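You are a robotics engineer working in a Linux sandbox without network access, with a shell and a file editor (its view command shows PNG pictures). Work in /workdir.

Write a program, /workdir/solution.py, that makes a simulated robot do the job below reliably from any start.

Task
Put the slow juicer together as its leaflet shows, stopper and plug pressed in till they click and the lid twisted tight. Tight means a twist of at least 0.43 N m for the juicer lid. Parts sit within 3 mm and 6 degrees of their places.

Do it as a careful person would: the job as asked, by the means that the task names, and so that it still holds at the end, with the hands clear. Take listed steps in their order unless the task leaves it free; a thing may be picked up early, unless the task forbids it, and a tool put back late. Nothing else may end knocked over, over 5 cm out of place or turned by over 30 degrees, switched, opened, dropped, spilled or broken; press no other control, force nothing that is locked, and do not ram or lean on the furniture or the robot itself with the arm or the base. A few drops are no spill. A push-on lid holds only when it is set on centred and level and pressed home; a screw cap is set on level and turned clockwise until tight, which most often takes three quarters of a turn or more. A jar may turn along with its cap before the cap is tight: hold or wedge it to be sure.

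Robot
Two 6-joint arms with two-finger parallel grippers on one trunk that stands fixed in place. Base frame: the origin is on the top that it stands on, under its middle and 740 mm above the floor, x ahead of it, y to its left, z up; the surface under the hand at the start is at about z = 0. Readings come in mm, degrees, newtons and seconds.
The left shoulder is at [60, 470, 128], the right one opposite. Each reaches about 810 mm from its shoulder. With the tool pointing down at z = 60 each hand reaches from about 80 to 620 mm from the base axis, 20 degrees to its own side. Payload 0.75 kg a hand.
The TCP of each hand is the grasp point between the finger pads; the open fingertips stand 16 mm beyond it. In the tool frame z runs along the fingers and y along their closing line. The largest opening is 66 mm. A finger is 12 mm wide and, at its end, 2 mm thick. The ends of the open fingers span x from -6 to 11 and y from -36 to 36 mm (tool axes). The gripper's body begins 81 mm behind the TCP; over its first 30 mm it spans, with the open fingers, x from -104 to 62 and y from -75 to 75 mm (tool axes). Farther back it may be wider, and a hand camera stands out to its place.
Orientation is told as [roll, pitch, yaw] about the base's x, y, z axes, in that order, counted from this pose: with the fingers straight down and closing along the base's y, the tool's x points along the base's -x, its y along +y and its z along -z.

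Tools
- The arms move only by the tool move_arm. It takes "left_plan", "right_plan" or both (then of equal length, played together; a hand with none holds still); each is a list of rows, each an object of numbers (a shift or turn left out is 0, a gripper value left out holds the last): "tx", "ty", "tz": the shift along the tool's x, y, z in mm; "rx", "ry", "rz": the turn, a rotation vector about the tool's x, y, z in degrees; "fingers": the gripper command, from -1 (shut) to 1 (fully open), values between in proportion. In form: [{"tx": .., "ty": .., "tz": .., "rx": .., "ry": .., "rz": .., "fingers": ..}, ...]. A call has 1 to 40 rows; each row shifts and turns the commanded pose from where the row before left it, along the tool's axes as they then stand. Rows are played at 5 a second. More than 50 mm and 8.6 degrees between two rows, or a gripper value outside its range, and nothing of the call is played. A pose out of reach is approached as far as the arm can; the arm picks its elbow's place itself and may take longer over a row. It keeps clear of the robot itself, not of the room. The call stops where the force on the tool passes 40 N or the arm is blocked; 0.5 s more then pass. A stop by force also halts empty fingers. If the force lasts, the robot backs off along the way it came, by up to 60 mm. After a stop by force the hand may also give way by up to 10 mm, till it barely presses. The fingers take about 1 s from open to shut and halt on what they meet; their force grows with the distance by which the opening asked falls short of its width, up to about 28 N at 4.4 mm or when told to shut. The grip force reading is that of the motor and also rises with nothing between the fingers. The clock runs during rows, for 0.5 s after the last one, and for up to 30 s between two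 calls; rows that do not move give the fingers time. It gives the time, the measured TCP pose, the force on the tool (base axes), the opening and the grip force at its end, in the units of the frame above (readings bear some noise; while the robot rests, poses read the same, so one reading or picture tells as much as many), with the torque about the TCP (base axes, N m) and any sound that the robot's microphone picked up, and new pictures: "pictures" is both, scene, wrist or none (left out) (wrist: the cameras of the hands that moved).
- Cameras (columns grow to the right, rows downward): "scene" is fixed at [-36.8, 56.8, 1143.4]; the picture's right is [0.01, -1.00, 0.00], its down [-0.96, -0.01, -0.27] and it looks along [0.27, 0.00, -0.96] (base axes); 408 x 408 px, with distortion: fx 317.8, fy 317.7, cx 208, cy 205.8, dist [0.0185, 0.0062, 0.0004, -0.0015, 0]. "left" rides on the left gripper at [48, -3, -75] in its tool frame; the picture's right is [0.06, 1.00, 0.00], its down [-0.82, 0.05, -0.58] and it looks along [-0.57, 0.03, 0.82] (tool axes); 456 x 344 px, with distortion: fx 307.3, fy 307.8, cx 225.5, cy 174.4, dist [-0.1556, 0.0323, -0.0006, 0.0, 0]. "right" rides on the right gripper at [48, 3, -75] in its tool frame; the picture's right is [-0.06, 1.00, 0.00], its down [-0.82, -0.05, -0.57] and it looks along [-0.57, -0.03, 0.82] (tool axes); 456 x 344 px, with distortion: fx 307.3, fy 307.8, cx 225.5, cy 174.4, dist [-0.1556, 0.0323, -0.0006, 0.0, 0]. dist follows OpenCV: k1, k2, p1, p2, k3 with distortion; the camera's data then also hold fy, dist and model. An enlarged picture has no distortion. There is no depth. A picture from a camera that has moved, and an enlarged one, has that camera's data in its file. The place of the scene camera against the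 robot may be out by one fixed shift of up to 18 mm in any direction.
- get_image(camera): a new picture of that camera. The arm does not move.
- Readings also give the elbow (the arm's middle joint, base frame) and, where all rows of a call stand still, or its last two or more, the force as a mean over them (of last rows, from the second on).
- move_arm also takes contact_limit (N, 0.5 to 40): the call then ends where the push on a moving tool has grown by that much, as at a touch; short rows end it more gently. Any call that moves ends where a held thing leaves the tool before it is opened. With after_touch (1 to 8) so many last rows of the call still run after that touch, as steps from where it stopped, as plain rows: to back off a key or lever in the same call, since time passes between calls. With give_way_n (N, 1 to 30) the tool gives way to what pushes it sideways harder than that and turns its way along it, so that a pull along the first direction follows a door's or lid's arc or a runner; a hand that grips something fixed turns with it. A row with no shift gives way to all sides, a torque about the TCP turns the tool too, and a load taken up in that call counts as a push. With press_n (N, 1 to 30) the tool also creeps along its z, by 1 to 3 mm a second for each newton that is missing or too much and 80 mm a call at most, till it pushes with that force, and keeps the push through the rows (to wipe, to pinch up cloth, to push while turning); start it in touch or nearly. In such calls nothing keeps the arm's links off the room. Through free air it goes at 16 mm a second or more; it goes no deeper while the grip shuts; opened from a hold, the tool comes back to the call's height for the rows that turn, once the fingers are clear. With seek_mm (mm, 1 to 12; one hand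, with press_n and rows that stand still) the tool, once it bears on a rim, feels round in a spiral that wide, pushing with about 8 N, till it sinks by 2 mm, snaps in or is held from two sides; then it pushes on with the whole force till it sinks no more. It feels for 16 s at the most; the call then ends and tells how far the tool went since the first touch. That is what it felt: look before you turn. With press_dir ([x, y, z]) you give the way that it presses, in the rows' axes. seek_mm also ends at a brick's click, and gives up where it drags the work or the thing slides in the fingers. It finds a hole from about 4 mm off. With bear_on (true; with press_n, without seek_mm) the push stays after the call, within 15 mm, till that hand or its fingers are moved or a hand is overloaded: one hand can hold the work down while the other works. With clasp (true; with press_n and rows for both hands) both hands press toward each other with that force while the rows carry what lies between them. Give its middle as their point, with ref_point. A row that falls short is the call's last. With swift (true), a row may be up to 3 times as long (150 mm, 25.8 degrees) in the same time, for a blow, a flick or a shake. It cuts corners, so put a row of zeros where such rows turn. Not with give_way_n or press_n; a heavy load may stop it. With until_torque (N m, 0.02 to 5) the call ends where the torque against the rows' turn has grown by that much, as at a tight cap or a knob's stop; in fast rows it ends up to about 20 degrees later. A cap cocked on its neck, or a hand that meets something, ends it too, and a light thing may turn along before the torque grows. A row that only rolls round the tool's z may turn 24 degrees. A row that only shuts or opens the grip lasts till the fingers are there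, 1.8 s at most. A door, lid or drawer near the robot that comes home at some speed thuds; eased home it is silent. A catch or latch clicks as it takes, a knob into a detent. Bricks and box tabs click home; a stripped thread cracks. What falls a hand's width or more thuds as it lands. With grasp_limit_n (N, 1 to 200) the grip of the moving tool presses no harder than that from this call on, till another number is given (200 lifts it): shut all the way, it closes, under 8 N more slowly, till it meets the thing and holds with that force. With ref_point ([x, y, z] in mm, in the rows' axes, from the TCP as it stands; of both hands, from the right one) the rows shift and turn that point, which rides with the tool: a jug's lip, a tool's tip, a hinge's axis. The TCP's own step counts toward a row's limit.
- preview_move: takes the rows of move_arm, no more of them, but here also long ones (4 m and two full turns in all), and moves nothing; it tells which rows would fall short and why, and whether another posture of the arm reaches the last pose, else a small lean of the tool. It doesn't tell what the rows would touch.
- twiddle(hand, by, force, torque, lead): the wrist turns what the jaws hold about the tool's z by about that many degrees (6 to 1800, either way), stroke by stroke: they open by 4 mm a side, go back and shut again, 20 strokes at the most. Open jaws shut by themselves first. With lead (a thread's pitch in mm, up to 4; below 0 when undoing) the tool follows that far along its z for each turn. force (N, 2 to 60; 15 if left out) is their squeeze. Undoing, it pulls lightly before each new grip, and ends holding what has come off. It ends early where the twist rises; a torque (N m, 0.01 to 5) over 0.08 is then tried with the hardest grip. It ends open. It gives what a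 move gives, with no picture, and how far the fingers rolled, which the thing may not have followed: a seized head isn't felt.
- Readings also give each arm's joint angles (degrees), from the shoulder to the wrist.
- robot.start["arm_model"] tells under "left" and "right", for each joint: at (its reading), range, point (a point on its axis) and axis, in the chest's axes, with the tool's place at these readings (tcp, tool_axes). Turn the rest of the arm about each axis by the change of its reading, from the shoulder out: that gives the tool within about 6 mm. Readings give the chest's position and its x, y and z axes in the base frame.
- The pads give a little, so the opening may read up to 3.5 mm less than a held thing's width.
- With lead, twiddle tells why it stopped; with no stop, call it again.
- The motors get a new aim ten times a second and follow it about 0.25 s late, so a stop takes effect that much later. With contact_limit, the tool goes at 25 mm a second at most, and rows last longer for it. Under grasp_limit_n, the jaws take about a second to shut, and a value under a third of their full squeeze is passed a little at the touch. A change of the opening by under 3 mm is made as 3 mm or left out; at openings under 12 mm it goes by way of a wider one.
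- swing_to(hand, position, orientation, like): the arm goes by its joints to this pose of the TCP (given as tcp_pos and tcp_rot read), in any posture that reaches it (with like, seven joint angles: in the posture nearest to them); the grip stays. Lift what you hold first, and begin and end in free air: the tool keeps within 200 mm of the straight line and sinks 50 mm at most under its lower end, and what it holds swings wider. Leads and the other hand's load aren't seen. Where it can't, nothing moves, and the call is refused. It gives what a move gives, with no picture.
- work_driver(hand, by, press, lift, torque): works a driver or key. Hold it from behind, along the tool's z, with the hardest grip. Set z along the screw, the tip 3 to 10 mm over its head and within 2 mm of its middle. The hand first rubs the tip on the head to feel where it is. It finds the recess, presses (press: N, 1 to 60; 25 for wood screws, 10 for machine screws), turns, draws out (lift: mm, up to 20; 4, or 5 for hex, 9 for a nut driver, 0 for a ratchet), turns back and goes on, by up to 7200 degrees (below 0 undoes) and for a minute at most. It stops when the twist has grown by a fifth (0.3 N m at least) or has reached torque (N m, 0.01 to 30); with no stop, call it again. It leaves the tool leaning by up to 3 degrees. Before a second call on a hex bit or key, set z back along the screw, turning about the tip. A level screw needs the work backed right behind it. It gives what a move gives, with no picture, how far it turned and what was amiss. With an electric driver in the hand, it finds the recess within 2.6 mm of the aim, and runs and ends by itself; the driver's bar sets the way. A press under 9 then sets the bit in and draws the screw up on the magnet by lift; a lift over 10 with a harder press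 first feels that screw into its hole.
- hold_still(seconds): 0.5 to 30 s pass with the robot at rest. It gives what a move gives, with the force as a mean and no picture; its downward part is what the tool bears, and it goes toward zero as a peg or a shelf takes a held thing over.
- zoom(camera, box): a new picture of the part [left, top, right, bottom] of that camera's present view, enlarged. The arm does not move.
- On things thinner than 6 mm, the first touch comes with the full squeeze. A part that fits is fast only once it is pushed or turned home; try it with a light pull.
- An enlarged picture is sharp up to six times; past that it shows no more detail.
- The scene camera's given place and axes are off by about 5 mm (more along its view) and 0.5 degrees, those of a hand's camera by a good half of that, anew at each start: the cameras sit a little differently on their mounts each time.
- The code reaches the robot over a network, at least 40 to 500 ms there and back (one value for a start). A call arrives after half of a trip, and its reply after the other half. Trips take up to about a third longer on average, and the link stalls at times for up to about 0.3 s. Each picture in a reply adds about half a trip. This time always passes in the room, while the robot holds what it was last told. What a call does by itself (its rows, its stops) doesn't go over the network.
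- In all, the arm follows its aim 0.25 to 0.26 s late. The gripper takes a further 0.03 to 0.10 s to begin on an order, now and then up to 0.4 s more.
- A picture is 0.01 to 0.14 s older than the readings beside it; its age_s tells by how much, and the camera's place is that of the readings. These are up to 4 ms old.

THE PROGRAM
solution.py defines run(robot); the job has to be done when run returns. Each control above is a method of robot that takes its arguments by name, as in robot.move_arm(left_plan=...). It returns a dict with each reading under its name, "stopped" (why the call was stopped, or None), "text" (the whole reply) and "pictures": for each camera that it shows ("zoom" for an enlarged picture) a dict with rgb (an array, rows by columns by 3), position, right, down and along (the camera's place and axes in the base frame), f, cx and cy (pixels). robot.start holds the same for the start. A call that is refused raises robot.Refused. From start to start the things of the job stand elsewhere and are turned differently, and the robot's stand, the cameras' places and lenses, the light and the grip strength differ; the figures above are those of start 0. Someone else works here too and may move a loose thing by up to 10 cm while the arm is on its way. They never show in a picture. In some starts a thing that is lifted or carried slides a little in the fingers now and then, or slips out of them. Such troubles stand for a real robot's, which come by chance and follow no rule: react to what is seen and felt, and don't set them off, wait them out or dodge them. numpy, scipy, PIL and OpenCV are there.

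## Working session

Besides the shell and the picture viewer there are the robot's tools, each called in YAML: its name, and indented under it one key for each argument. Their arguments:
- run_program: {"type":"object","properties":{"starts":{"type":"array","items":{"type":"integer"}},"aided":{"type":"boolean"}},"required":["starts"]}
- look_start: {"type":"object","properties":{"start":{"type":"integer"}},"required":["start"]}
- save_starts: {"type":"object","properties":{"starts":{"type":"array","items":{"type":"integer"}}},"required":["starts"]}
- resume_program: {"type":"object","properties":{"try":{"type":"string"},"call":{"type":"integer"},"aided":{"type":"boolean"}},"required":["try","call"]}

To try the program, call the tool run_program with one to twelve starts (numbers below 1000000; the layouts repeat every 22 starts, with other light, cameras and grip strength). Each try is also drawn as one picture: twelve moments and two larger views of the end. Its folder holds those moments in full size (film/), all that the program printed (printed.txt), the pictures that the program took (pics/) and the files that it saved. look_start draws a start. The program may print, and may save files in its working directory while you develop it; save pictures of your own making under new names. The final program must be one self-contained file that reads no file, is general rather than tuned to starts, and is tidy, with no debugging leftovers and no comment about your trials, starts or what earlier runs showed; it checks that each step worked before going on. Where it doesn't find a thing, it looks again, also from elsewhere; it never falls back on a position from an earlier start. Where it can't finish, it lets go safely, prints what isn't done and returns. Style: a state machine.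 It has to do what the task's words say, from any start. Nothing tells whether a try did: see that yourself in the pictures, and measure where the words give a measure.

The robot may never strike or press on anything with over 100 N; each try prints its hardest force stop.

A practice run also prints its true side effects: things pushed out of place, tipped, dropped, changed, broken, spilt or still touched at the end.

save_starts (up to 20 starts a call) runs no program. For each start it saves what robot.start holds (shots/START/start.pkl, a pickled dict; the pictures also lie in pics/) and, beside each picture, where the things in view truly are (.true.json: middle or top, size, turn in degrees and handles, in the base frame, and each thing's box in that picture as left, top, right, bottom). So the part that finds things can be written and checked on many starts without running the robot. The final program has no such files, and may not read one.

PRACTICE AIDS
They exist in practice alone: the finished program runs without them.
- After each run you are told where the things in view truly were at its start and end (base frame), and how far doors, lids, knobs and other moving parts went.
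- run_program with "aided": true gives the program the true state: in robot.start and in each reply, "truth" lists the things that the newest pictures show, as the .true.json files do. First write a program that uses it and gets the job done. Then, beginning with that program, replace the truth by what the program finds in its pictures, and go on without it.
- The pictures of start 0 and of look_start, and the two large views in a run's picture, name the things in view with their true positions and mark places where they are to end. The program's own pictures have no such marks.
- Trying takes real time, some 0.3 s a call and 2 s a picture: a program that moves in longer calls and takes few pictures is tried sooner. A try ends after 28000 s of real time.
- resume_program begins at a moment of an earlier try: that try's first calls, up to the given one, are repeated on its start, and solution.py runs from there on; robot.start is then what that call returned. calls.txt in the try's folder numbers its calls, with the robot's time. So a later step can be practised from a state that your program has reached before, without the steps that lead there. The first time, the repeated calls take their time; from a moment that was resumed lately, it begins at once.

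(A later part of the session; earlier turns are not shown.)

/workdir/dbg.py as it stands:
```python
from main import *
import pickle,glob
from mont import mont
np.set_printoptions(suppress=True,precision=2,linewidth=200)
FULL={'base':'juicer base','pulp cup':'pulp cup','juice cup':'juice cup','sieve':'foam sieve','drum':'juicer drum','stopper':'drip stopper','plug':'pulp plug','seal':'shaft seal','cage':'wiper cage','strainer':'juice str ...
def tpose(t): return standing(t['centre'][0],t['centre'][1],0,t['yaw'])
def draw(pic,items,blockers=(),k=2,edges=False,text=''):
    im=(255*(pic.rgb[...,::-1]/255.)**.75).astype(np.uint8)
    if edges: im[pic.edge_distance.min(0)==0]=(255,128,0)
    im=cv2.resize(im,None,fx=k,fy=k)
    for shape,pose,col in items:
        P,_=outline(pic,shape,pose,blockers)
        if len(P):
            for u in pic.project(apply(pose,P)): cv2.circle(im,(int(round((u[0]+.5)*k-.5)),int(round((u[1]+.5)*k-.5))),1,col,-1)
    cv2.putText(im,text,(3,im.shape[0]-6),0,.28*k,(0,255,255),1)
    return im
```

```bash
cd /workdir; cat src/c_vision.py src/d_arm.py
```

```text
# ---------------------------------------------------------------- pictures

def camera_pose(shot):
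    pose = shift(*shot["position"])
    left, _, right = np.linalg.svd(np.array([shot["right"], shot["down"], shot["along"]], float).T)
    pose[:3, :3] = left @ right
    return pose


class Picture:
    """A camera picture with the camera's pose, its edges by direction and its colours."""

    BINS = 12

    def __init__(self, shot, pose=None, blockers=()):
        self.rgb = shot["rgb"]
        self.pose = camera_pose(shot) if pose is None else pose
        self.focal = np.array([shot["f"], shot.get("fy") or shot["f"]], float)
        self.centre = np.array([shot["cx"], shot["cy"]], float)
        self.lens = shot.get("dist")
        self.size = np.array(self.rgb.shape[1::-1])
        self.blockers = list(blockers)
        self.plain = cv2.GaussianBlur(self.rgb.astype(np.float32) / 255, (0, 0), 0.9)
        self.linear = cv2.GaussianBlur((self.rgb.astype(np.float32) / 255) ** 2, (0, 0), 0.8)
        self.edge_distance = self.find_edges()

    def find_edges(self):
        """For each direction, how far every pixel is from an edge that runs this way."""
        soft = cv2.GaussianBlur(np.sqrt(self.plain + 0.03), (0, 0), 0.7)
        dx, dy = cv2.Sobel(soft, -1, 1, 0), cv2.Sobel(soft, -1, 0, 1)
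        xx, xy, yy = (dx * dx).sum(2), (dx * dy).sum(2), (dy * dy).sum(2)
        angle = 0.5 * np.arctan2(2 * xy, xx - yy)
        size = 1000 * np.sqrt((xx + yy + np.hypot(xx - yy, 2 * xy)) / 2)
        floor = float(np.clip(1.8 * np.median(size), 35, 70))
        edges = cv2.Canny((size * np.cos(angle)).astype(np.int16), (size * np.sin(angle)).astype(np.int16),
                          floor, 1.7 * floor, L2gradient=True) > 0
        maps = []
        for k in range(self.BINS):
            along = np.abs((angle / np.pi * self.BINS - k + self.BINS / 2) % self.BINS - self.BINS / 2) < 1.1
            maps.append(cv2.distanceTransform((~(edges & along)).astype(np.uint8), cv2.DIST_L2, 3))
        return np.minimum(np.array(maps), 60).astype(np.float16)

    def project(self, points):
        local = (np.asarray(points, float) - self.pose[:3, 3]) @ self.pose[:3, :3]
        flat = np.clip(local[..., :2] / np.maximum(local[..., 2:], 1e-3), -1.6, 1.6)
        if self.lens is not None:
            k1, k2, p1, p2, k3 = self.lens
            x, y, rr = flat[..., 0], flat[..., 1], (flat ** 2).sum(-1)
            gain = 1 + rr * (k1 + rr * (k2 + rr * k3))
            flat = np.stack([x * gain + 2 * p1 * x * y + p2 * (rr + 2 * x * x),
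                             y * gain + 2 * p2 * x * y + p1 * (rr + 2 * y * y)], -1)
        return flat * self.focal + self.centre

    def normals(self, points, tangents):
        along = unit(self.project(points + 0.1 * tangents) - self.project(points))
        return np.c_[along[:, 1], -along[:, 0]]

    def scale(self, point):
        """Pixels per mm at this point."""
        return self.focal[0] / max(norm(point - self.pose[:3, 3]), 1.0)

    def holds(self, points, margin=4):
        pixels = self.project(points)
        return ((pixels > margin) & (pixels < self.size - 1 - margin)).all(-1)

    def sees(self, points, blockers):
        """Which points lie in the picture with nothing known between them and the camera."""
        seen = self.holds(points)
        rays = self.pose[:3, 3] - points
        length, rays = norm(rays), unit(rays)
        for shape, pose in [*blockers, *self.blockers]:
            middle = apply(pose, (0, 0, shape.height / 2)) - points
            nearest = (middle * rays).sum(1)
            near = seen & (norm(middle - nearest[:, None] * rays) < shape.bound) & (nearest > -shape.bound)
            if near.any():
                steps = np.maximum(nearest[near] - shape.bound, 0.8)[:, None] + np.arange(0, 2 * shape.bound, 1.5)
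                back = inverse(pose)
                path = apply(back, points[near])[:, None] + steps[..., None] * (rays[near] @ back[:3, :3].T)[:, None]
                seen[near] = ~(shape.blocks(path) & (steps < length[near, None] - 15)).any(1)
        return seen

    def index(self, pixels):
        column, row = np.moveaxis(np.clip(pixels + 0.5, 0, self.size - 1).astype(np.int32), -1, 0)
        return row, column

    def nearness(self, pixels, normals, tolerance):
        """From 1 on an edge of the right direction down to 0 far from any."""
        bins = np.round(np.arctan2(normals[:, 1], normals[:, 0]) / np.pi * self.BINS).astype(int) % self.BINS
        distance = self.edge_distance[(bins, *self.index(pixels))].astype(np.float32)
        return 1 / (1 + (distance / tolerance) ** 2)

    def edge_offsets(self, pixels, normals, reach):
        """The way along each normal to the best edge within reach, and whether there is one."""
        steps = np.arange(-reach - 1, reach + 1.01, 0.5)
        spots = (pixels[:, None] + steps[:, None] * normals[:, None]).astype(np.float32)
        profile = cv2.remap(self.linear, spots, None, cv2.INTER_LINEAR, borderMode=cv2.BORDER_REPLICATE)
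        slope, steps = norm(profile[:, 2:] - profile[:, :-2]), steps[1:-1]
        contrast = slope / (profile[:, 1:-1].mean(2) + 0.01) ** 0.75
        peaks = np.zeros_like(slope)
        peaks[:, 1:-1] = contrast[:, 1:-1] * ((slope[:, 1:-1] >= slope[:, 2:]) & (slope[:, 1:-1] > slope[:, :-2]))
        best = np.clip(np.argmax(np.sqrt(peaks) * np.exp(-(steps / reach) ** 2), 1), 1, len(steps) - 2)
        each = np.arange(len(pixels))
        before, top, after = (slope[each, best + k] for k in (-1, 0, 1))
        fine = np.clip(0.25 * (before - after) / (before - 2 * top + after - 1e-9), -0.25, 0.25)
        return steps[best] + fine, peaks[each, best] > 0.035


@dataclass
class Fit:
    pose: np.ndarray
    support: float = 0.0
    seen: float = 0.0
    merit: float = -1.0
    information: np.ndarray = None


def moved(pose, frame, step):
    return frame @ screw(step) @ inverse(frame) @ pose


def pixel_rates(picture, points, frame):
    """Pixels of the points, and how they change with each shift and turn in this frame."""
    pixels = picture.project(points)
    moves = [np.broadcast_to(frame[:3, k], points.shape) for k in range(3)]
    moves += [np.radians(np.cross(frame[:3, k], points - frame[:3, 3])) for k in range(3)]
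    return pixels, np.array([(picture.project(points + 0.01 * move) - pixels) / 0.01 for move in moves])


def outline(picture, shape, pose, blockers):
    """The shape's edge points and tangents that show in the picture, in the shape's frame."""
    seen = picture.sees(apply(pose, shape.points), [(shape, pose), *blockers])
    return shape.points[seen], shape.tangents[seen]


def refine(pictures, shape, guess, frame, spread, step, blockers):
    """Least squares on the nearest edges, starting from a step away from the guess."""
    loose = 1 / np.maximum(spread, 1e-3) ** 2
    step = step.copy()
    for reach in (3.5, 2.5, 2, 1.5, 1.5):
        pose = moved(guess, frame, step)
        if reach > 2:
            outlines = [outline(picture, shape, pose, blockers) for picture in pictures]
        information, pull, hits = np.zeros((6, 6)), np.zeros(6), []
        for picture, (points, tangents) in zip(pictures, outlines):
            if len(points) < 8:
                continue
            points = apply(pose, points)
            normals = picture.normals(points, tangents @ pose[:3, :3].T)
            pixels, rates = pixel_rates(picture, points, frame @ shift(*step[:3]))
            offsets, found = picture.edge_offsets(pixels, normals, reach)
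            rates = (rates * normals).sum(2)
            noise = math.hypot(0.3, 0.12 * picture.scale(points.mean(0)))
            weight = found / (1 + (offsets / max(noise, reach / 3.5)) ** 2) / noise ** 2 / 4
            information += (rates * weight) @ rates.T
            pull += (rates * weight) @ offsets
            hits.append(picture.nearness(pixels, normals, 1.0 + noise))
        if not hits:
            return Fit(guess)
        step += np.linalg.solve(information + np.diag(loose), pull - loose * step)
    hits = np.concatenate(hits)
    merit = hits.mean() * len(hits) / (len(hits) + 15) - 0.004 * (loose * step ** 2).sum()
    return Fit(moved(guess, frame, step), float(np.mean(hits > 0.5)), len(hits) / len(shape.points), merit, information)


def fit(pictures, shape, guess, spread, frame=None, blockers=(), tries=3):
    """The pose near the guess that best explains the pictures' edges.

    spread is the guess's uncertainty: three shifts and three turns in frame (the guess's own if left out).
    """
    frame = guess if frame is None else frame
    spread = np.array(spread, float)
    random = np.random.default_rng(0)
    views = []
    for picture in pictures:
        points, tangents = outline(picture, shape, guess, blockers)
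        if len(points) >= 8:
            every = 1 + len(points) // 130
            points = apply(guess, points[::every])
            views.append((picture, picture.normals(points, tangents[::every] @ guess[:3, :3].T),
                          *pixel_rates(picture, points, frame)))
    if not views:
        return Fit(guess)
    across = np.concatenate([(rates * normals).sum(2) for _, normals, _, rates in views], 1)
    metric = across @ across.T / across.shape[1]

    def scores(steps, tolerance):
        near = [picture.nearness(pixels + np.tensordot(steps, rates, 1), normals, tolerance)
                for picture, normals, pixels, rates in views]
        return np.concatenate(near, 1).mean(1) - 0.004 * ((steps / np.maximum(spread, 1e-3)) ** 2).sum(1)

    def apart(steps, step):
        return np.sqrt((((steps - step) @ metric) * (steps - step)).sum(-1))

    width = math.sqrt(np.diag(metric) @ spread ** 2)
    steps = random.normal(size=(6000, 6)) * spread * 1.2
    steps[0] = 0
    tolerance = max(1.5, width / 7)
    while True:
        ranked, leaders = steps[np.argsort(-scores(steps, tolerance))[:600]], []
        while len(ranked) and len(leaders) < (12 if tolerance > 1.5 else tries):
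            leaders.append(ranked[0])
            ranked = ranked[apart(ranked, ranked[0]) > 1.2 * tolerance]
        if tolerance <= 1.5:
            break
        scatter = np.linalg.inv(metric / (0.8 * tolerance) ** 2 + np.diag(2 / np.maximum(spread, 1e-4) ** 2))
        jitter = random.normal(size=(200, 6)) @ np.linalg.cholesky(scatter).T
        steps = (np.array(leaders)[:, None] + jitter).reshape(-1, 6)
        tolerance = max(1.5, tolerance * 0.6)
    return max((refine(pictures, shape, guess, frame, spread, step, blockers) for step in leaders),
               key=lambda found: found.merit)


# ---------------------------------------------------------------- arms

class Trouble(Exception):
    """A step did not work; the state machine decides what follows."""


JOINT_AXES = (2, 1, 1, 2, 1, 2)
LINKS = (shift(), shift(), shift(60, 0, 300), shift(0, 0, 300), shift(), shift())
HAND = 199.7
LOWEST = np.array([-170, -98, 14, -100, 14, -168.0])
HIGHEST = np.array([170, 65, 168, 100, 122, 168.0])
ROW_KEYS = ("tx", "ty", "tz", "rx", "ry", "rz")


def chain(joints):
    """The frames of the six joints and of the tool, from the shoulder."""
    frames = [np.eye(4)]
    for link, axis, angle in zip(LINKS, JOINT_AXES, joints):
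        frames.append(frames[-1] @ link @ spin(axis, angle))
    return frames[1:] + [frames[-1] @ shift(0, 0, HAND)]


def solve(pose):
    """The elbow-up joint angles for a tool pose from the shoulder; a pose too far away stretches the arm."""
    x, y, z = pose[:3, 3] - HAND * pose[:3, 2]
    reach, upper = math.hypot(x, y), math.hypot(60, 300)
    span = max(math.hypot(reach, z), 10.0)
    fold = math.acos(min(1.0, (upper ** 2 + span ** 2 - 300 ** 2) / (2 * upper * span)))
    rise = math.atan2(reach, z) - fold
    forearm = math.degrees(math.atan2(reach - upper * math.sin(rise), z - upper * math.cos(rise)))
    waist, shoulder = bearing((x, y)), math.degrees(rise - math.atan2(60, 300))
    wrist = (spin(2, waist) @ spin(1, forearm)).T @ pose
    return np.array([waist, shoulder, forearm - shoulder, bearing(wrist[:2, 2]), tilt(wrist),
                     bearing((-wrist[2, 0], wrist[2, 1]))])


class Arm:
    """One arm: its calibrated kinematics, and moves that allow for the sag and friction of its joints."""

    def __init__(self, robot, side):
        self.robot, self.side = robot, side
        self.outward = 1 if side == "left" else -1
        self.shoulder = shift(60, 470 * self.outward, 128)
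        self.calibrate(np.zeros(18))
        self.note(robot.start)
        self.mount = inverse(self.reading) @ camera_pose(robot.start["pictures"][side])
        self.command, self.aim = None, self.joints
        self.slack, self.trim = np.zeros(6), np.zeros(6)
        self.load = None

    def calibrate(self, errors):
        """Takes the errors of the six joints, of the arm's stand and of the camera's mount."""
        self.errors = np.array(errors)
        self.stand = self.shoulder @ screw(errors[6:12])
        self.mount_error = screw(errors[12:])

    def note(self, reply):
        turn = Rotation.from_euler("xyz", reply[f"{self.side}_tcp_rot"], degrees=True).as_rotvec(degrees=True)
        self.reading = screw(np.r_[reply[f"{self.side}_tcp_pos"], turn]) @ TOOL_DOWN
        self.joints = solve(inverse(self.shoulder) @ self.reading)
        self.opening = reply[f"{self.side}_opening"]
        self.reply = reply

    def frames(self, joints):
        return [self.stand @ frame for frame in chain(joints + self.errors[:6])]

    def tool(self, joints=None):
        return self.stand @ chain((self.joints if joints is None else joints) + self.errors[:6])[-1]

    def camera(self, joints=None):
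        return self.tool(joints) @ self.mount @ self.mount_error

    def reach(self, pose, spare=0.0):
        """The joint readings at which the tool truly has this pose, or None."""
        joints = solve(inverse(self.stand) @ pose) - self.errors[:6]
        return joints if ((joints > LOWEST + spare) & (joints < HIGHEST - spare)).all() else None

    def look(self):
        shot = self.robot.get_image(camera=self.side)["pictures"][self.side]
        return Picture(shot, self.camera(), [(Fingers(self.opening), self.tool())])

    def order(self, joints):
        """The pose to command so that the joints come to rest at these readings."""
        reach = norm(chain(joints)[3][:2, 3])
        sag = np.array([0, 0.65 - 0.0036 * reach, -0.1, 0, 0, 0])
        friction = np.array([0.13, 0.45 + 0.0014 * reach, 0.45, 0.1, 0.2, 0.1])
        return self.shoulder @ chain(joints + sag + friction * self.slack + self.trim)[-1]

    def synchronise(self):
        """Makes the commanded pose known again, after a call that has changed it by itself."""
        self.aim, self.slack, self.trim = self.joints, np.zeros(6), np.zeros(6)
        self.command = self.order(self.aim)
        turn = Rotation.from_matrix((self.command @ TOOL_DOWN)[:3, :3]).as_euler("xyz", degrees=True)
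        self.note(self.robot.swing_to(hand=self.side, position=self.command[:3, 3].tolist(), orientation=turn.tolist(),
                                      like=list(self.reply[f"{self.side}_joint angles"])))
        self.exact = True

    def play(self, rows, **options):
        """Plays rows and tells why they were stopped, if they were."""
        for first in range(0, len(rows), 40):
            self.note(self.robot.move_arm(**{f"{self.side}_plan": rows[first:first + 40]}, **options))
            if self.reply["stopped"]:
                self.lose_track()
                break
        return self.reply["stopped"]

    def lose_track(self):
        self.aim, self.slack, self.trim = self.joints, np.zeros(6), np.zeros(6)
        self.command, self.exact = self.reading, False

    def rows(self, path):
        """One row or more for each of these joint readings."""
        rows = []
        for joints in path:
            self.slack = np.clip(self.slack + (joints - self.aim) / (0.06, 0.5, 0.2, 0.2, 0.2, 0.2), -1, 1)
            self.aim, first, last = joints, self.command, self.order(joints)
            step = unscrew(inverse(first) @ last)
            count = 1 + int(max(norm(step[:3]) / 48, norm(step[3:]) / 8.3))
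            for k in range(count):
                pose = between(first, last, (k + 1) / count)
                rows.append(dict(zip(ROW_KEYS, unscrew(inverse(self.command) @ pose).tolist())))
                self.command = pose
        return rows

    def follow(self, path, opening=None):
        rows = self.rows(path) + [{}]
        if opening is not None:
            rows[0]["fingers"] = min(1.0, opening / 33 - 1)
        stopped = self.play(rows)
        if stopped:
            raise Trouble(f"the {self.side} arm was stopped: {stopped}")

    def straight(self, pose, step, start=None):
        """The joint readings along the straight way to a pose, in steps of so many mm."""
        first = self.tool(self.aim if start is None else start)
        way = unscrew(inverse(first) @ pose)
        count = 1 + int(max(norm(way[:3]), 4 * norm(way[3:])) / step)
        path = [solve(inverse(self.stand) @ between(first, pose, (k + 1) / count)) - self.errors[:6]
                for k in range(count)]
        if self.reach(pose, -4) is None:
            raise Trouble(f"the {self.side} arm does not reach there")
        return path

    def slide(self, pose, step=12.0, opening=None):
        self.follow(self.straight(pose, step), opening)

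    def correct(self, pose):
        """Slides to a pose from where the tool really is, so that the joints' trailing so far is made up for."""
        self.trim += self.aim - self.joints
        self.aim = self.joints
        self.slide(pose, 4)

    def steer(self, pose, point, step=4.0):
        """Slides on toward a pose, and makes up for the way that a point riding with the tool has strayed.

        Level errors go to the waist and wrist, so that the heavy joints keep their direction and their friction.
        """
        stray = apply(self.tool(self.aim), point) - apply(self.tool(), point)
        self.nudge(point, stray[:2])
        self.slide(shift(0, 0, float(np.clip(stray[2], -8, 8))) @ pose, step)

    def settle(self, pose, point, tolerance=0.5):
        """Brings a point that rides with the tool straight over or under its place in this pose; returns the miss."""
        for _ in range(7):
            miss = apply(pose, point) - apply(self.tool(), point)
            if norm(miss[:2]) < tolerance:
                return miss
            self.nudge(point, miss[:2])
            self.follow([self.aim])
        return apply(pose, point) - apply(self.tool(), point)

    def nudge(self, point, miss):
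        """Adds a small level correction by the waist and wrist, whose friction is least."""
        share = np.array([1, 0, 0, 0.5, 1, 0])
        rates = np.array([apply(self.tool(self.joints + step), point) - apply(self.tool(), point)
                          for step in np.diag(share)])[:, :2]
        step = 0.8 * share * (rates @ np.linalg.solve(rates.T @ rates + 0.3 * np.eye(2), miss))
        self.slack = np.clip(self.slack + step / (0.08, 1, 1, 0.3, 0.3, 1), -1, 1)
        self.trim += step

    def grip(self, opening, force=200):
        """Sets the fingers to an opening, or shuts them with a limited force."""
        return self.play([{"fingers": opening / 33 - 1}, {}], grasp_limit_n=force)
```

```bash
cd /workdir; cat src/e_room.py src/f_parts.py; cat exp1.py exp3.py
```

```text
# ---------------------------------------------------------------- room

def box_points(low, high, spacing=20):
    axes = [np.linspace(a, b, 2 + int((b - a) / spacing)) for a, b in zip(low, high)]
    return np.stack(np.meshgrid(*axes), -1).reshape(-1, 3)


HAND_BODY = np.concatenate([box_points((-36, -83, -106), (36, 83, -66), 25), box_points((42, -26, -98), (70, 26, -66)),
                            box_points((-110, -28, -141), (-40, 28, -79), 25)])
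FINGER = np.array([(2.5 + side * (6 + 0.3 * depth), thick, 16 - depth) for side in (-1, 0, 1) for depth, thick in
                   ((0, 2), (8, 5), (16, 8), (24, 13), (31, 17), (43, 22), (56, 26), (70, 26))])


def hand_points(opening):
    finger = FINGER + (0, opening / 2, 0)
    return np.concatenate([finger, finger * (1, -1, 1), HAND_BODY])


class Room:
    """What stands where, and how near the arms come to it."""

    def __init__(self):
        self.poses, self.seated = {}, set()
        self.leaflet = standing(634, -70)

    def blockers(self, but=None):
        return [(SHAPES[name], pose) for name, pose in self.poses.items() if name != but]

    def gaps(self, points, but=None):
        """How far each point is from the table, the robot's own stands, the leaflet and the parts."""
        sheet = apply(inverse(self.leaflet), points)
        slope = (0.44 * (sheet[:, 2] - 12) - 0.9 * (sheet[:, 0] + 97))
        stands = np.c_[points[:, 0] - 60, np.abs(points[:, 1]) - 470, points[:, 2]]
        gaps = np.minimum.reduce([
            points[:, 2] + 6,
            np.maximum(box_gap(sheet, (-97, -200, 0), (100, 200, 270)), slope),
            cylinder_gap(points, 47, 0, 85), box_gap(points, (-300, -32, 0), (22, 32, 900)),
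            cylinder_gap(stands, 100, 0, 15), cylinder_gap(stands, 68, 0, 150),
            box_gap(points, (150, 440, 0), (900, 1200, 40)), box_gap(points, (0, -1200, 0), (900, -600, 60))])
        for name, pose in self.poses.items():
            shape = SHAPES[name]
            near = norm(points - pose[:3, 3]) < shape.bound + shape.height / 2 + 70
            if name != but and near.any():
                gaps[near] = np.minimum(gaps[near], shape.gap(apply(inverse(pose), points[near]), name in self.seated))
        return gaps

    def clearance(self, arm, path, points, but=None):
        """The least gap along a path of joint readings, of the arm's links and of points that ride with the tool."""
        spots, radii = [], []
        for joints in path:
            _, shoulder, elbow, wrist, _, _, tool = arm.frames(joints)
            spots += [apply(tool, points), np.linspace(elbow[:3, 3], wrist[:3, 3], 7),
                      apply(tool, [(0, 0, -130), (0, 0, -165)])]
            radii += [np.zeros(len(points)), np.full(9, 42.0)]
        return float((self.gaps(np.concatenate(spots), but) - np.concatenate(radii)).min())

    def route(self, arm, goal, points, but=None):
        """Up, over and down to the goal's joint readings, no higher than it takes to keep clear."""
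        start = arm.aim
        ups, downs = self.risers(arm, start, points, but), self.risers(arm, goal, points, but)
        best, best_score = None, -np.inf
        for (up, up_gap), (down, down_gap) in sorted(itertools.product(ups, downs),
                                                     key=lambda pair: len(pair[0][0]) + len(pair[1][0])):
            count = 2 + int(max(norm(arm.tool(up[-1])[:3, 3] - arm.tool(down[-1])[:3, 3]) / 24,
                                np.abs(up[-1] - down[-1]).max() / 5))
            shares = np.linspace(0, 1, count + 1)
            over = [up[-1] + (down[-1] - up[-1]) * share for share in (shares + shares ** 2 * (3 - 2 * shares)) / 2]
            score = min(self.clearance(arm, over, points, but), up_gap, down_gap, 28.0)
            if score > best_score + 1:
                best, best_score = up[1:] + over + down[::-1][1:], score
            if score >= 28:
                break
        if best_score < 6:
            raise Trouble(f"the {arm.side} arm has no free way")
        return best

    def risers(self, arm, joints, points, but):
        """Ways up from these joint readings, of growing height, each with its clearance."""
        pose, path, ways, gap = arm.tool(joints), [joints], [], np.inf
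        spare = max(0.0, 28 - self.clearance(arm, path, points, but))
        for rise in range(0, 280, 20):
            if rise:
                higher = arm.reach(shift(0, 0, 20) @ pose)
                path = path + [path[-1] - (0, 2.5, 0, 0, 0, 0) if higher is None else higher]
                pose = arm.tool(path[-1])
                gap = min(gap, self.clearance(arm, path[-1:], points, but) + spare)
            if rise in (0, 40, 80, 140, 200, 260):
                ways.append((path, gap))
        return ways


# ---------------------------------------------------------------- parts and grasps

@dataclass
class Part:
    """Where a part belongs and how the fingers take it."""

    name: str
    parent: str     # what it is seated on
    x: float        # its seat in the parent's frame
    z: float
    entry: float    # how far above the seat it first meets what is there
    offset: float   # from its axis to the middle of what the fingers take
    width: float    # of what the fingers take
    tips: float     # height of the fingertips on it
    squeeze: float = 200

    @property
    def shape(self):
        return SHAPES[self.name]

    def grasp(self, turn, lean, side):
        """The tool's pose in the part's frame; it leans about the closing line."""
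        tips = shift(0, side * self.offset, self.tips + 6 * abs(math.sin(math.radians(lean))))
        return spin(2, turn) @ tips @ spin(1, -lean) @ TOOL_DOWN @ shift(-2.5, 0, -16)


PARTS = [
    Part("pulp cup", "base", Base.RING_X, Base.TRAY, 5, 34.3, 3, 54),
    Part("juice cup", "base", -Base.RING_X, Base.TRAY, 5, 34.3, 3, 54),
    Part("sieve", "juice cup", 0, 56, 14, 32.1, 10, 11, 8),
    Part("drum", "base", 0, Base.DECK, 34, 56.1, 4, 30),
    Part("stopper", "drum", Drum.JUICE_X, 14, 9, 0, 20, 11),
    Part("plug", "drum", Drum.PULP_X, 14, 9, 0, 28, 11),
    Part("seal", "drum", 0, Drum.FLOOR, 29, 0, 24, 2, 3),
    Part("cage", "drum", 0, Drum.FLOOR, 45, 45.25, 4.5, 47),
    Part("strainer", "drum", 0, Drum.FLOOR, 55, 39.25, 4.5, 57),
    Part("auger", "drum", 0, 14, 52, 0, 13.5, 58),
    Part("lid", "drum", 0, 40, 44, 0, 43.4, 69),
    Part("hopper", "lid", 0, 79.5, 12, 45.75, 4.5, 27),
    Part("pusher", "lid", 0, 50, 65, 0, 24.6, 60),
]
BACK = shift(0, 0, -55)
LEANS = (0, 10, -10, 20, -20, 30, -30, 40, -40, 50, -50)


@dataclass
class Plan:
    arm: Arm
    grasp: np.ndarray   # the tool in the part's frame
    yaw: float          # of the part where it is put down
    cost: float


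def strain(arm, poses):
    """How awkward these tool poses are for the arm, and the joint readings for them."""
    path = []
    for pose in poses:
        path.append(arm.reach(pose, 3))
        if path[-1] is None:
            return np.inf, None
    _, _, elbow, roll, pitch, twist = np.abs(path).T
    return (max(0, 40 - elbow.min()) / 14) ** 2 + (roll.max() / 60) ** 2 + (twist.max() / 200) ** 2 \
        + (max(0, 35 - pitch.min()) / 10) ** 2, path


def crowding(gap):
    return np.inf if gap < 2.5 else 4 * (max(0, 14 - gap) / 10) ** 2


def plan_move(room, arms, part, target, entry):
    """The arm, grasp and final turn that suit both the place where the part stands and its target."""
    hand = hand_points(part.width + 16)

    def cost_at(arm, pose, rise, limit):
        cost, path = strain(arm, (pose, shift(0, 0, rise) @ pose, pose @ BACK))
        return cost + crowding(room.clearance(arm, path, hand, part.name)) if cost < limit else np.inf

    source, best = room.poses[part.name], Plan(None, None, 0, 40.0)
    turns = np.arange(0, 360, 15.0)
    for lean, arm, side in itertools.product(LEANS, arms, (1, -1) if part.offset else (1,)):
        limit = best.cost - (lean / 20) ** 2
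        picks = np.array([cost_at(arm, source @ part.grasp(turn, lean, side), 30, limit) for turn in turns])
        if picks.min() >= limit:
            continue
        puts = np.array([cost_at(arm, target @ part.grasp(turn, lean, side), entry + 14, limit - picks.min())
                         for turn in turns])
        pick, put = ((picks + puts).argmin(),) * 2 if part.shape.keyed else (picks.argmin(), puts.argmin())
        if picks[pick] + puts[put] < limit:
            best = Plan(arm, part.grasp(turns[pick], lean, side), turns[put] - turns[pick],
                        picks[pick] + puts[put] + (lean / 20) ** 2)
    return best if best.arm else None


# ---------------------------------------------------------------- calibration

ERROR_SPREAD = np.array([0.6, 0.6, 0.6, 3, 3, 3, 8, 8, 4, 0.5, 0.5, 0.5, 2.5, 2.5, 2.5, 0.4, 0.4, 0.4])


def viewpoint(arm, point, turn, pitch, roll, distance):
    """The tool pose from which the hand's camera looks at a point; turn counts from the arm's own bearing."""
    heading = bearing(point - arm.shoulder[:3, 3])
    pose = spin(2, heading) @ spin(1, -pitch) @ spin(0, roll) @ spin(2, turn) @ TOOL_DOWN
    camera = pose @ arm.mount
    pose[:3, 3] = point - distance * camera[:3, 2] - camera[:3, 3]
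    return pose


def adjust(arm, base, base_spread, sightings):
    """Fits the arm's errors and the base's place to sightings (joints, base in the camera, weight)."""
    def placed(values):
        return base @ standing(values[18], values[19], 0, values[20])

    def misses(values):
        arm.calibrate(values[:18])
        out = [values / np.r_[ERROR_SPREAD, base_spread]]
        for joints, seen, weight in sightings:
            miss = weight @ unscrew(inverse(arm.camera(joints) @ seen) @ placed(values))
            out.append(miss / (1 + miss @ miss / 40) ** 0.35)
        return np.concatenate(out)

    values = least_squares(misses, np.r_[arm.errors, 0, 0, 0], x_scale=np.r_[ERROR_SPREAD, base_spread]).x
    rest = misses(values)[21:].reshape(-1, 6)
    return placed(values), norm(rest)


def sighting(joints, picture, found):
    doubt = np.linalg.inv(found.information + 1e-3 * np.eye(6)) + np.diag([0.25, 0.25, 0.25, 0.08, 0.08, 0.08]) ** 2
    return joints, inverse(picture.pose) @ found.pose, np.linalg.cholesky(np.linalg.inv(doubt)).T


from dbg import *
import time
class X:
    def __init__(s,robot):
        s.robot=robot; s.arms={h:Arm(robot,h) for h in ('right','left')}; s.room=Room(); s.n=0; s.truth={}; s.tr(robot.start)
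    def tr(s,r):
        for t in r.get('truth',[]): s.truth[t['name']]=t
    def see(s):
        r=s.robot.get_image(camera='scene'); s.tr(r); return r
    def save(s,tag,pic,items,text=''):
        s.n+=1; cv2.imwrite(f'd{s.n:03d}_{tag.replace(" ","")}.jpg',draw(pic,items,text=text))
    def travel(s,arm,pose,opening=None,pts=None,but=None):
        q=arm.reach(pose) if pose.ndim==2 else pose
        if q is None: q=solve(inverse(arm.stand)@pose)-arm.errors[:6]; print('   reach?',q)
        if not arm.exact: arm.synchronise()
        arm.trim*=0
        arm.follow(s.room.route(arm,q,hand_points(66) if pts is None else pts,but),opening)
    def park(s,arm,pts=None):
        s.travel(arm,arm.shoulder@spin(2,60*arm.outward)@shift(420,0,172)@TOOL_DOWN,pts=pts)
    def start(s):
        for a in s.arms.values(): a.synchronise()
        for a in s.arms.values():
            q=a.joints.copy(); up=a.reach(shift(0,0,max(0,320-a.tool()[2,3]))@a.tool()); a.follow([q+(up-q)*k/3 for k in (1,2,3)] if up is not None else [q-(0,8,0,0,0,0)])
            s.park(a)
        s.see()
        for n,f in FULL.items():
            if f in s.truth: s.room.poses[n]=tpose(s.truth[f])
            else: print('not in truth',n)
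        if 'juicer leaflet' in s.truth: s.room.leaflet=standing(*s.truth['juicer leaflet']['centre'][:2])
    def calib(s,arm,spread):
        base=s.room.poses['base']; prior=base; S=[]; K=[]
        for turn,pitch,roll,dist in ((0,0,0,260),(70,15,0,250),(-70,15,0,250),(150,35,0,240),(0,10,25,220),(0,10,-25,220),(-150,45,10,240),(100,30,-20,200),(-100,30,20,200),(0,-12,0,190)):
            for extra in (0,10,20,30):
                pose=viewpoint(arm,apply(base,(0,0,90)),turn,pitch+extra,roll,dist); q=arm.reach(pose,3)
                if q is not None and s.room.clearance(arm,[q],hand_points(66))>35: break
            else: print('skip view'); continue
            s.travel(arm,q); pic=arm.look(); k=len(S)
            f=fit([pic],SHAPES['base'],base@shift(0,0,0),np.array([14,14,8,2.5,2.5,3])*(1 if k<3 else .5),frame=base@shift(0,0,100),blockers=s.room.blockers('base'),tries=5)
            f=fit([pic],SHAPES['base'],f.pose,[3,3,3,1,1,1],blockers=s.room.blockers('base'))
            if f.support>.55:
                S.append(sighting(arm.joints,pic,f)); base,res=adjust(arm,prior,spread,S)
            print('view',turn,pitch+extra,'sup %.2f seen %.2f'%(f.support,f.seen),unscrew(inverse(s.room.poses['base'])@f.pose))
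            s.room.poses['base']=base
        print(arm.side,arm.errors,'res',res,'base',base[:3,3],bearing(base[:,0]))
    def ready(s):
        import os
        s.start(); key='/workdir/tmp/cal_%s.pkl'%'_'.join('%.0f'%v for v in list(s.robot.start['right_tcp_pos'])+list(s.robot.start['pictures']['scene']['position']))
        b0=s.room.poses['base']
        if not os.path.exists(key):
            s.calib(s.arms['right'],[.1,.1,.02]); s.park(s.arms['right']); s.calib(s.arms['left'],[.1,.1,.02]); s.park(s.arms['left'])
            c={h:a.errors for h,a in s.arms.items()}; pickle.dump(c,open('cal.pkl','wb')); print('KEY',key)
            try: pickle.dump(c,open(key,'wb'))
            except Exception as e: print(e)
        else: c=pickle.load(open(key,'rb'))
        for h,a in s.arms.items(): a.calibrate(c[h])
    def pick(s,part,plan):
        room=s.room; sh=part.shape; name=part.name; arm=plan.arm
        s.travel(arm,room.poses[name]@plan.grasp@BACK,66); pic=arm.look()
        f=fit([pic],sh,room.poses[name],[4,4,1.5,.5,.5,2 if sh.keyed else 0],blockers=room.blockers(name))
        print(' look',name,'sup %.2f seen %.2f'%(f.support,f.seen),f.pose[:3,3]-room.poses[name][:3,3])
        pose=levelled(f.pose); room.poses[name]=pose; G=pose@plan.grasp; tip=(0,0,16)
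        pre=G@shift(0,0,-(sh.height-part.tips)-5); arm.slide(pre,opening=min(66,part.width+18)); m=arm.settle(tip,apply(pre,tip),1.0)
        arm.slide(G,6); st=arm.grip(0,part.squeeze); held=inverse(arm.tool())@pose; print(' grip',arm.opening,arm.reply[arm.side+'_finger_force'],st,apply(G,tip)-apply(arm.tool(),tip))
        room.poses.pop(name); arm.slide(shift(0,0,30)@G,6); return pose,held
    def move(s,part):
        room=s.room; sh=part.shape; name=part.name
        seat=room.poses[part.parent]@shift(part.x,0,part.z); t0=time.time()
        plan=plan_move(room,s.arms.values(),part,seat,part.entry)
        if plan is None: print('NO PLAN',name); return False
        arm=plan.arm; print('==',name,arm.side,'lean %.0f cost %.1f'%(180-tilt(plan.grasp),plan.cost),'t %.1f'%(time.time()-t0))
        for a in s.arms.values():
            if a is not arm and abs(a.joints[0]-60*a.outward)>3: s.park(a)
        s.travel(arm,room.poses[name]@plan.grasp@BACK,66); pic=arm.look()
        f=fit([pic],sh,room.poses[name],[4,4,1.5,.5,.5,2 if sh.keyed else 0],blockers=room.blockers(name))
        s.save(name+'look',pic,[(sh,f.pose,(0,255,0))]); print(' look sup %.2f seen %.2f'%(f.support,f.seen),f.pose[:3,3]-room.poses[name][:3,3])
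        pose=levelled(f.pose); room.poses[name]=pose; G=pose@plan.grasp; tip=(0,0,16)
        pre=G@shift(0,0,-(sh.height-part.tips)-5); arm.slide(pre,opening=min(66,part.width+18)); m=arm.settle(tip,apply(pre,tip),1.0)
        arm.slide(G,6); print(' settle',m,'at',apply(G,tip)-apply(arm.tool(),tip))
        st=arm.grip(0,part.squeeze); held=inverse(arm.tool())@pose; print(' grip',arm.opening,arm.reply[arm.side+'_finger_force'],st,apply(G,tip)-apply(arm.tool(),tip))
        room.poses.pop(name); arm.slide(shift(0,0,30)@G,6); pic=arm.look()
        held=s.inhand(arm,pic,part,held,'lift')
        pts=np.concatenate([hand_points(part.width),apply(held,sh.points[::6])])
        def goal(dz):
            P=seat@spin(2,plan.yaw)
            T_=P@inverse(held)
            return shift(0,0,dz)@T_
        s.travel(arm,goal(part.entry+14),pts=pts); pic=arm.look()
        held=s.inhand(arm,pic,part,held,'hover')
        m=arm.settle(held[:3,3],seat[:3,3]+(0,0,part.entry+14),3)
        arm.slide(goal(part.entry+4),4); m=arm.settle(held[:3,3],seat[:3,3]+(0,0,part.entry+4)); print(' settle',m)
        for dz in (part.entry-4,0,-6):
            arm.slide(goal(dz),4); print('  dz',dz,(arm.tool()@held)[:3,3]-seat[:3,3],arm.reply[arm.side+'_force'],[l for l in arm.reply['text'].split('\n') if 'sound' in l or 'click' in l])
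        pic=arm.look(); s.inhand(arm,pic,part,held,'seated')
        arm.slide(goal(0),4); arm.grip(min(66,part.width+14)); arm.slide(goal(0)@shift(0,0,-(sh.height-part.tips)-8),6); arm.slide(goal(0)@BACK,opening=66); arm.grip(66); pic=arm.look()
        f=fit([pic],sh,seat@spin(2,plan.yaw),[3,3,3,2,2,2 if sh.keyed else 0],blockers=room.blockers(name))
        s.save(name+'done',pic,[(sh,f.pose,(0,255,0))]); print(' done sup %.2f seen %.2f'%(f.support,f.seen),f.pose[:3,3]-seat[:3,3],'tilt %.1f'%tilt(f.pose),'seat',seat[:3,3])
        s.see(); t=s.truth[FULL[name]]; print(' truth',t['centre'],t['foot_top_z'],t['tilt'],t['yaw'])
        room.poses[name]=standing(*f.pose[:2,3],seat[2,3],bearing(f.pose[:,0])); return True
    def inhand(s,arm,pic,part,held,tag):
        T_=arm.tool(); f=fit([pic],part.shape,T_@held,[2,1.5,2,4,4,2],frame=T_@shift(0,0,12))
        new=inverse(T_)@f.pose; s.save(part.name+tag,pic,[(part.shape,f.pose,(0,255,0))])
        print(' ',tag,'sup %.2f seen %.2f'%(f.support,f.seen),unscrew(shift(0,0,-12)@new@inverse(held)@shift(0,0,12)),'tilt %.1f'%tilt(f.pose),'open',arm.opening); return new
def run(robot):
    x=X(robot); x.start()
    for a in x.arms.values(): cv2.imwrite('park_'+a.side+'.png',a.look().rgb[...,::-1])
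    x.calib(x.arms['right'],[15,15,1]); x.park(x.arms['right']); x.calib(x.arms['left'],[.1,.1,.02])
    for p in PARTS[:10]:
        try: x.move(p)
        except Trouble as e: print('TROUBLE',e); break
from exp1 import *
def extra(r): return [l for l in r['text'].split('\n') if not l.startswith(('time_s','left_','right_','chest','left j','right j'))],{k:v for k,v in r.items() if not k.startswith(('time_s','left','right','chest','text','pictures','truth'))}
class Y(X):
    def resume(s,key):
        c=pickle.load(open(key,'rb'))
        for h,a in s.arms.items(): a.calibrate(c[h])
        s.start()
        for n,f in FULL.items():
            if f in s.truth: s.room.poses[n][2,3]=s.truth[f]['foot_top_z'][0]
    def move(s,part):
        room=s.room; sh=part.shape; name=part.name
        seat=room.poses[part.parent]@shift(part.x,0,part.z); t0=time.time()
        plan=plan_move(room,s.arms.values(),part,seat,part.entry)
        if plan is None: print('NO PLAN',name); return False
        arm=plan.arm; print('==',name,arm.side,'lean %.0f cost %.1f'%(180-tilt(plan.grasp),plan.cost),'t %.1f'%(time.time()-t0),arm.reply['time_s'])
        for a in s.arms.values():
            if a is not arm and abs(a.joints[0]-60*a.outward)>3: s.park(a)
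        s.travel(arm,room.poses[name]@plan.grasp@BACK,66); pic=arm.look()
        f=fit([pic],sh,room.poses[name],[4,4,1.5,.5,.5,2 if sh.keyed else 0],blockers=room.blockers(name))
        s.save(name+'look',pic,[(sh,f.pose,(0,255,0))]); print(' look sup %.2f seen %.2f'%(f.support,f.seen),f.pose[:3,3]-room.poses[name][:3,3])
        pose=levelled(f.pose); room.poses[name]=pose; G=pose@plan.grasp; tip=(0,0,16)
        pre=G@shift(0,0,-(sh.height-part.tips)-6); arm.slide(pre@shift(0,0,-8),opening=min(66,part.width+18)); arm.correct(pre); m=arm.settle(pre,tip,1.2)
        arm.steer(G,tip,5); print(' settle',m,'at',apply(G,tip)-apply(arm.tool(),tip),end=' '); print(arm.settle(G,tip,1.2))
        st=arm.grip(0,part.squeeze); held=inverse(arm.tool())@pose; print(' grip',arm.opening,arm.reply[arm.side+'_finger_force'],st,apply(G,tip)-apply(arm.tool(),tip))
        room.poses.pop(name); arm.slide(shift(0,0,30)@G,6); pic=arm.look()
        held=s.inhand(arm,pic,part,held,'lift')
        pts=np.concatenate([hand_points(part.width),apply(held,sh.points[::6])]); yaw=plan.yaw
        def goal(dz,t=0): return shift(0,0,dz)@seat@spin(2,yaw+t)@inverse(held)
        def rep(tag): print('  ',tag,(arm.tool()@held)[:3,3]-seat[:3,3],'tilt %.1f'%tilt(arm.tool()@held),arm.reply[arm.side+'_force'],arm.opening,*[e for e in extra(arm.reply) if e and e!={'stopped':None}]); return (arm.tool()@held)[2,3]-seat[2,3]
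        s.travel(arm,goal(part.entry+22),pts=pts); pic=arm.look()
        held=s.inhand(arm,pic,part,held,'hover')
        arm.correct(goal(part.entry+13)); rep('corr'); arm.steer(goal(part.entry+4),held[:3,3]); rep('st'); m=arm.settle(goal(part.entry+4),held[:3,3]); print(' settle',m)
        n=1+int((part.entry+4)/13); stuck=False
        for dz in np.linspace(part.entry+4,0,n+1)[1:]:
            arm.steer(goal(dz),held[:3,3]); z=rep('dz %.0f'%dz)
            if z>dz+4:
                arm.slide(shift(0,0,-5)@arm.tool(arm.aim),4); z=rep('more')
                if z>dz+4: stuck=True; break
        if not stuck: arm.slide(shift(0,0,-3-max(z,0))@arm.tool(arm.aim),4); z=rep('down')
        if name=='auger' and z>4:
            for t in [*range(7,36,7),*range(28,-43,-7)]:
                arm.slide(goal(max(z-9,-5),-t),8); z2=rep('turn %d'%t)
                if z2<z-3: yaw-=t; arm.slide(goal(-5),4); z=rep('down'); break
        if name in('stopper','plug'):
            for F in (10,15,20,25,30):
                arm.play([{}]*10,press_n=F,press_dir=(arm.reading[:3,:3].T@-UP).tolist()); rep('press %d'%F)
                if 'snap' in arm.reply['text']: break
            arm.lose_track(); arm.synchronise(); rep('sync')
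        pic=arm.look(); s.inhand(arm,pic,part,held,'seated')
        here=arm.tool(); arm.slide(here,4); arm.grip(min(66,part.width+12)); arm.slide(here@shift(0,0,-(sh.height-part.tips)-8),6); arm.follow([solve(inverse(arm.stand)@here@shift(0,0,-k))-arm.errors[:6] for k in (35,45,55)],66); arm.grip(66); pic=arm.look()
        f=fit([pic],sh,shift(0,0,z)@seat@spin(2,yaw),[3,3,3,2,2,2 if sh.keyed else 0],blockers=room.blockers(name))
        s.save(name+'done',pic,[(sh,f.pose,(0,255,0))]); print(' done sup %.2f seen %.2f'%(f.support,f.seen),f.pose[:3,3]-seat[:3,3],'tilt %.1f'%tilt(f.pose),'seat',seat[:3,3])
        s.see(); t=s.truth[FULL[name]]; print(' truth',t['centre'],t['foot_top_z'],t['tilt'],t['yaw'],'sieve',s.truth['foam sieve']['centre'])
        room.poses[name]=standing(*f.pose[:2,3],seat[2,3],bearing(f.pose[:,0])) if 'cup' in name else seat; room.seated.add(name); return True
    def twist(s):
        arm=s.arms['right']; s.park(s.arms['left']); lid=s.room.poses['lid']; part=PARTS[10]
        s.room.poses['lid']=lid=shift(0,0,s.truth['juicer lid']['foot_top_z'][0]-lid[2,3])@lid
        G=standing(*lid[:3,3],bearing(lid[:3,3]-arm.shoulder[:3,3]))@shift(0,0,62)@TOOL_DOWN@shift(0,0,-16); tip=(0,0,16)
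        s.travel(arm,G@shift(0,0,-45),66); arm.correct(G@shift(0,0,-34)); arm.steer(G,tip); print(arm.settle(G,tip))
        for tq in (.3,.45,.55):
            r=s.robot.twiddle(hand='right',by=500,force=28,torque=tq,lead=3); arm.note(r); print(tq,extra(r),r['right_wrist_torque'],arm.joints,apply(arm.tool(),tip)-apply(G,tip)); s.see(); print(s.truth['juicer lid'],s.truth['juicer base'])
        arm.lose_track(); arm.synchronise(); arm.grip(66); arm.slide(shift(0,0,40)@arm.tool())
        s.room.poses['lid']=lid=shift(0,0,s.truth['juicer lid']['foot_top_z'][0]-lid[2,3])@lid
class Spy:
    def __init__(s,r): s._r=r; s.start=r.start; s.Refused=r.Refused; s.n=0; s.last={}
    def __getattr__(s,name):
        def f(**k):
            r=getattr(s._r,name)(**k); s.n+=1
            for t in r.get('truth',[]):
                c=np.array(t['centre']); o=s.last.get(t['name'])
                if o is not None and norm(c-o)>1.5 and min(norm(c-r.get(h+'_tcp_pos',[0,0,9e3])) for h in ('left','right'))>(0 if t['name']=='foam sieve' and 60<c[2]<95 else 80): print('    [%d] moved'%s.n,t['name'],o,c,t['tilt'])
                if o is None or norm(c-o)>1.5: s.last[t['name']]=c
            if r.get('heard') or r.get('stopped'): print('    [%d]'%s.n,r.get('heard'),r.get('stopped'))
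            return r
        return f
def run(robot):
    x=Y(Spy(robot)); x.ready()
    for p in PARTS:
        try:
            x.move(p)
            if p.name=='lid': x.twist()
        except Trouble as e: print('TROUBLE',e); break
    for a in x.arms.values(): x.park(a)
    x.see()
```

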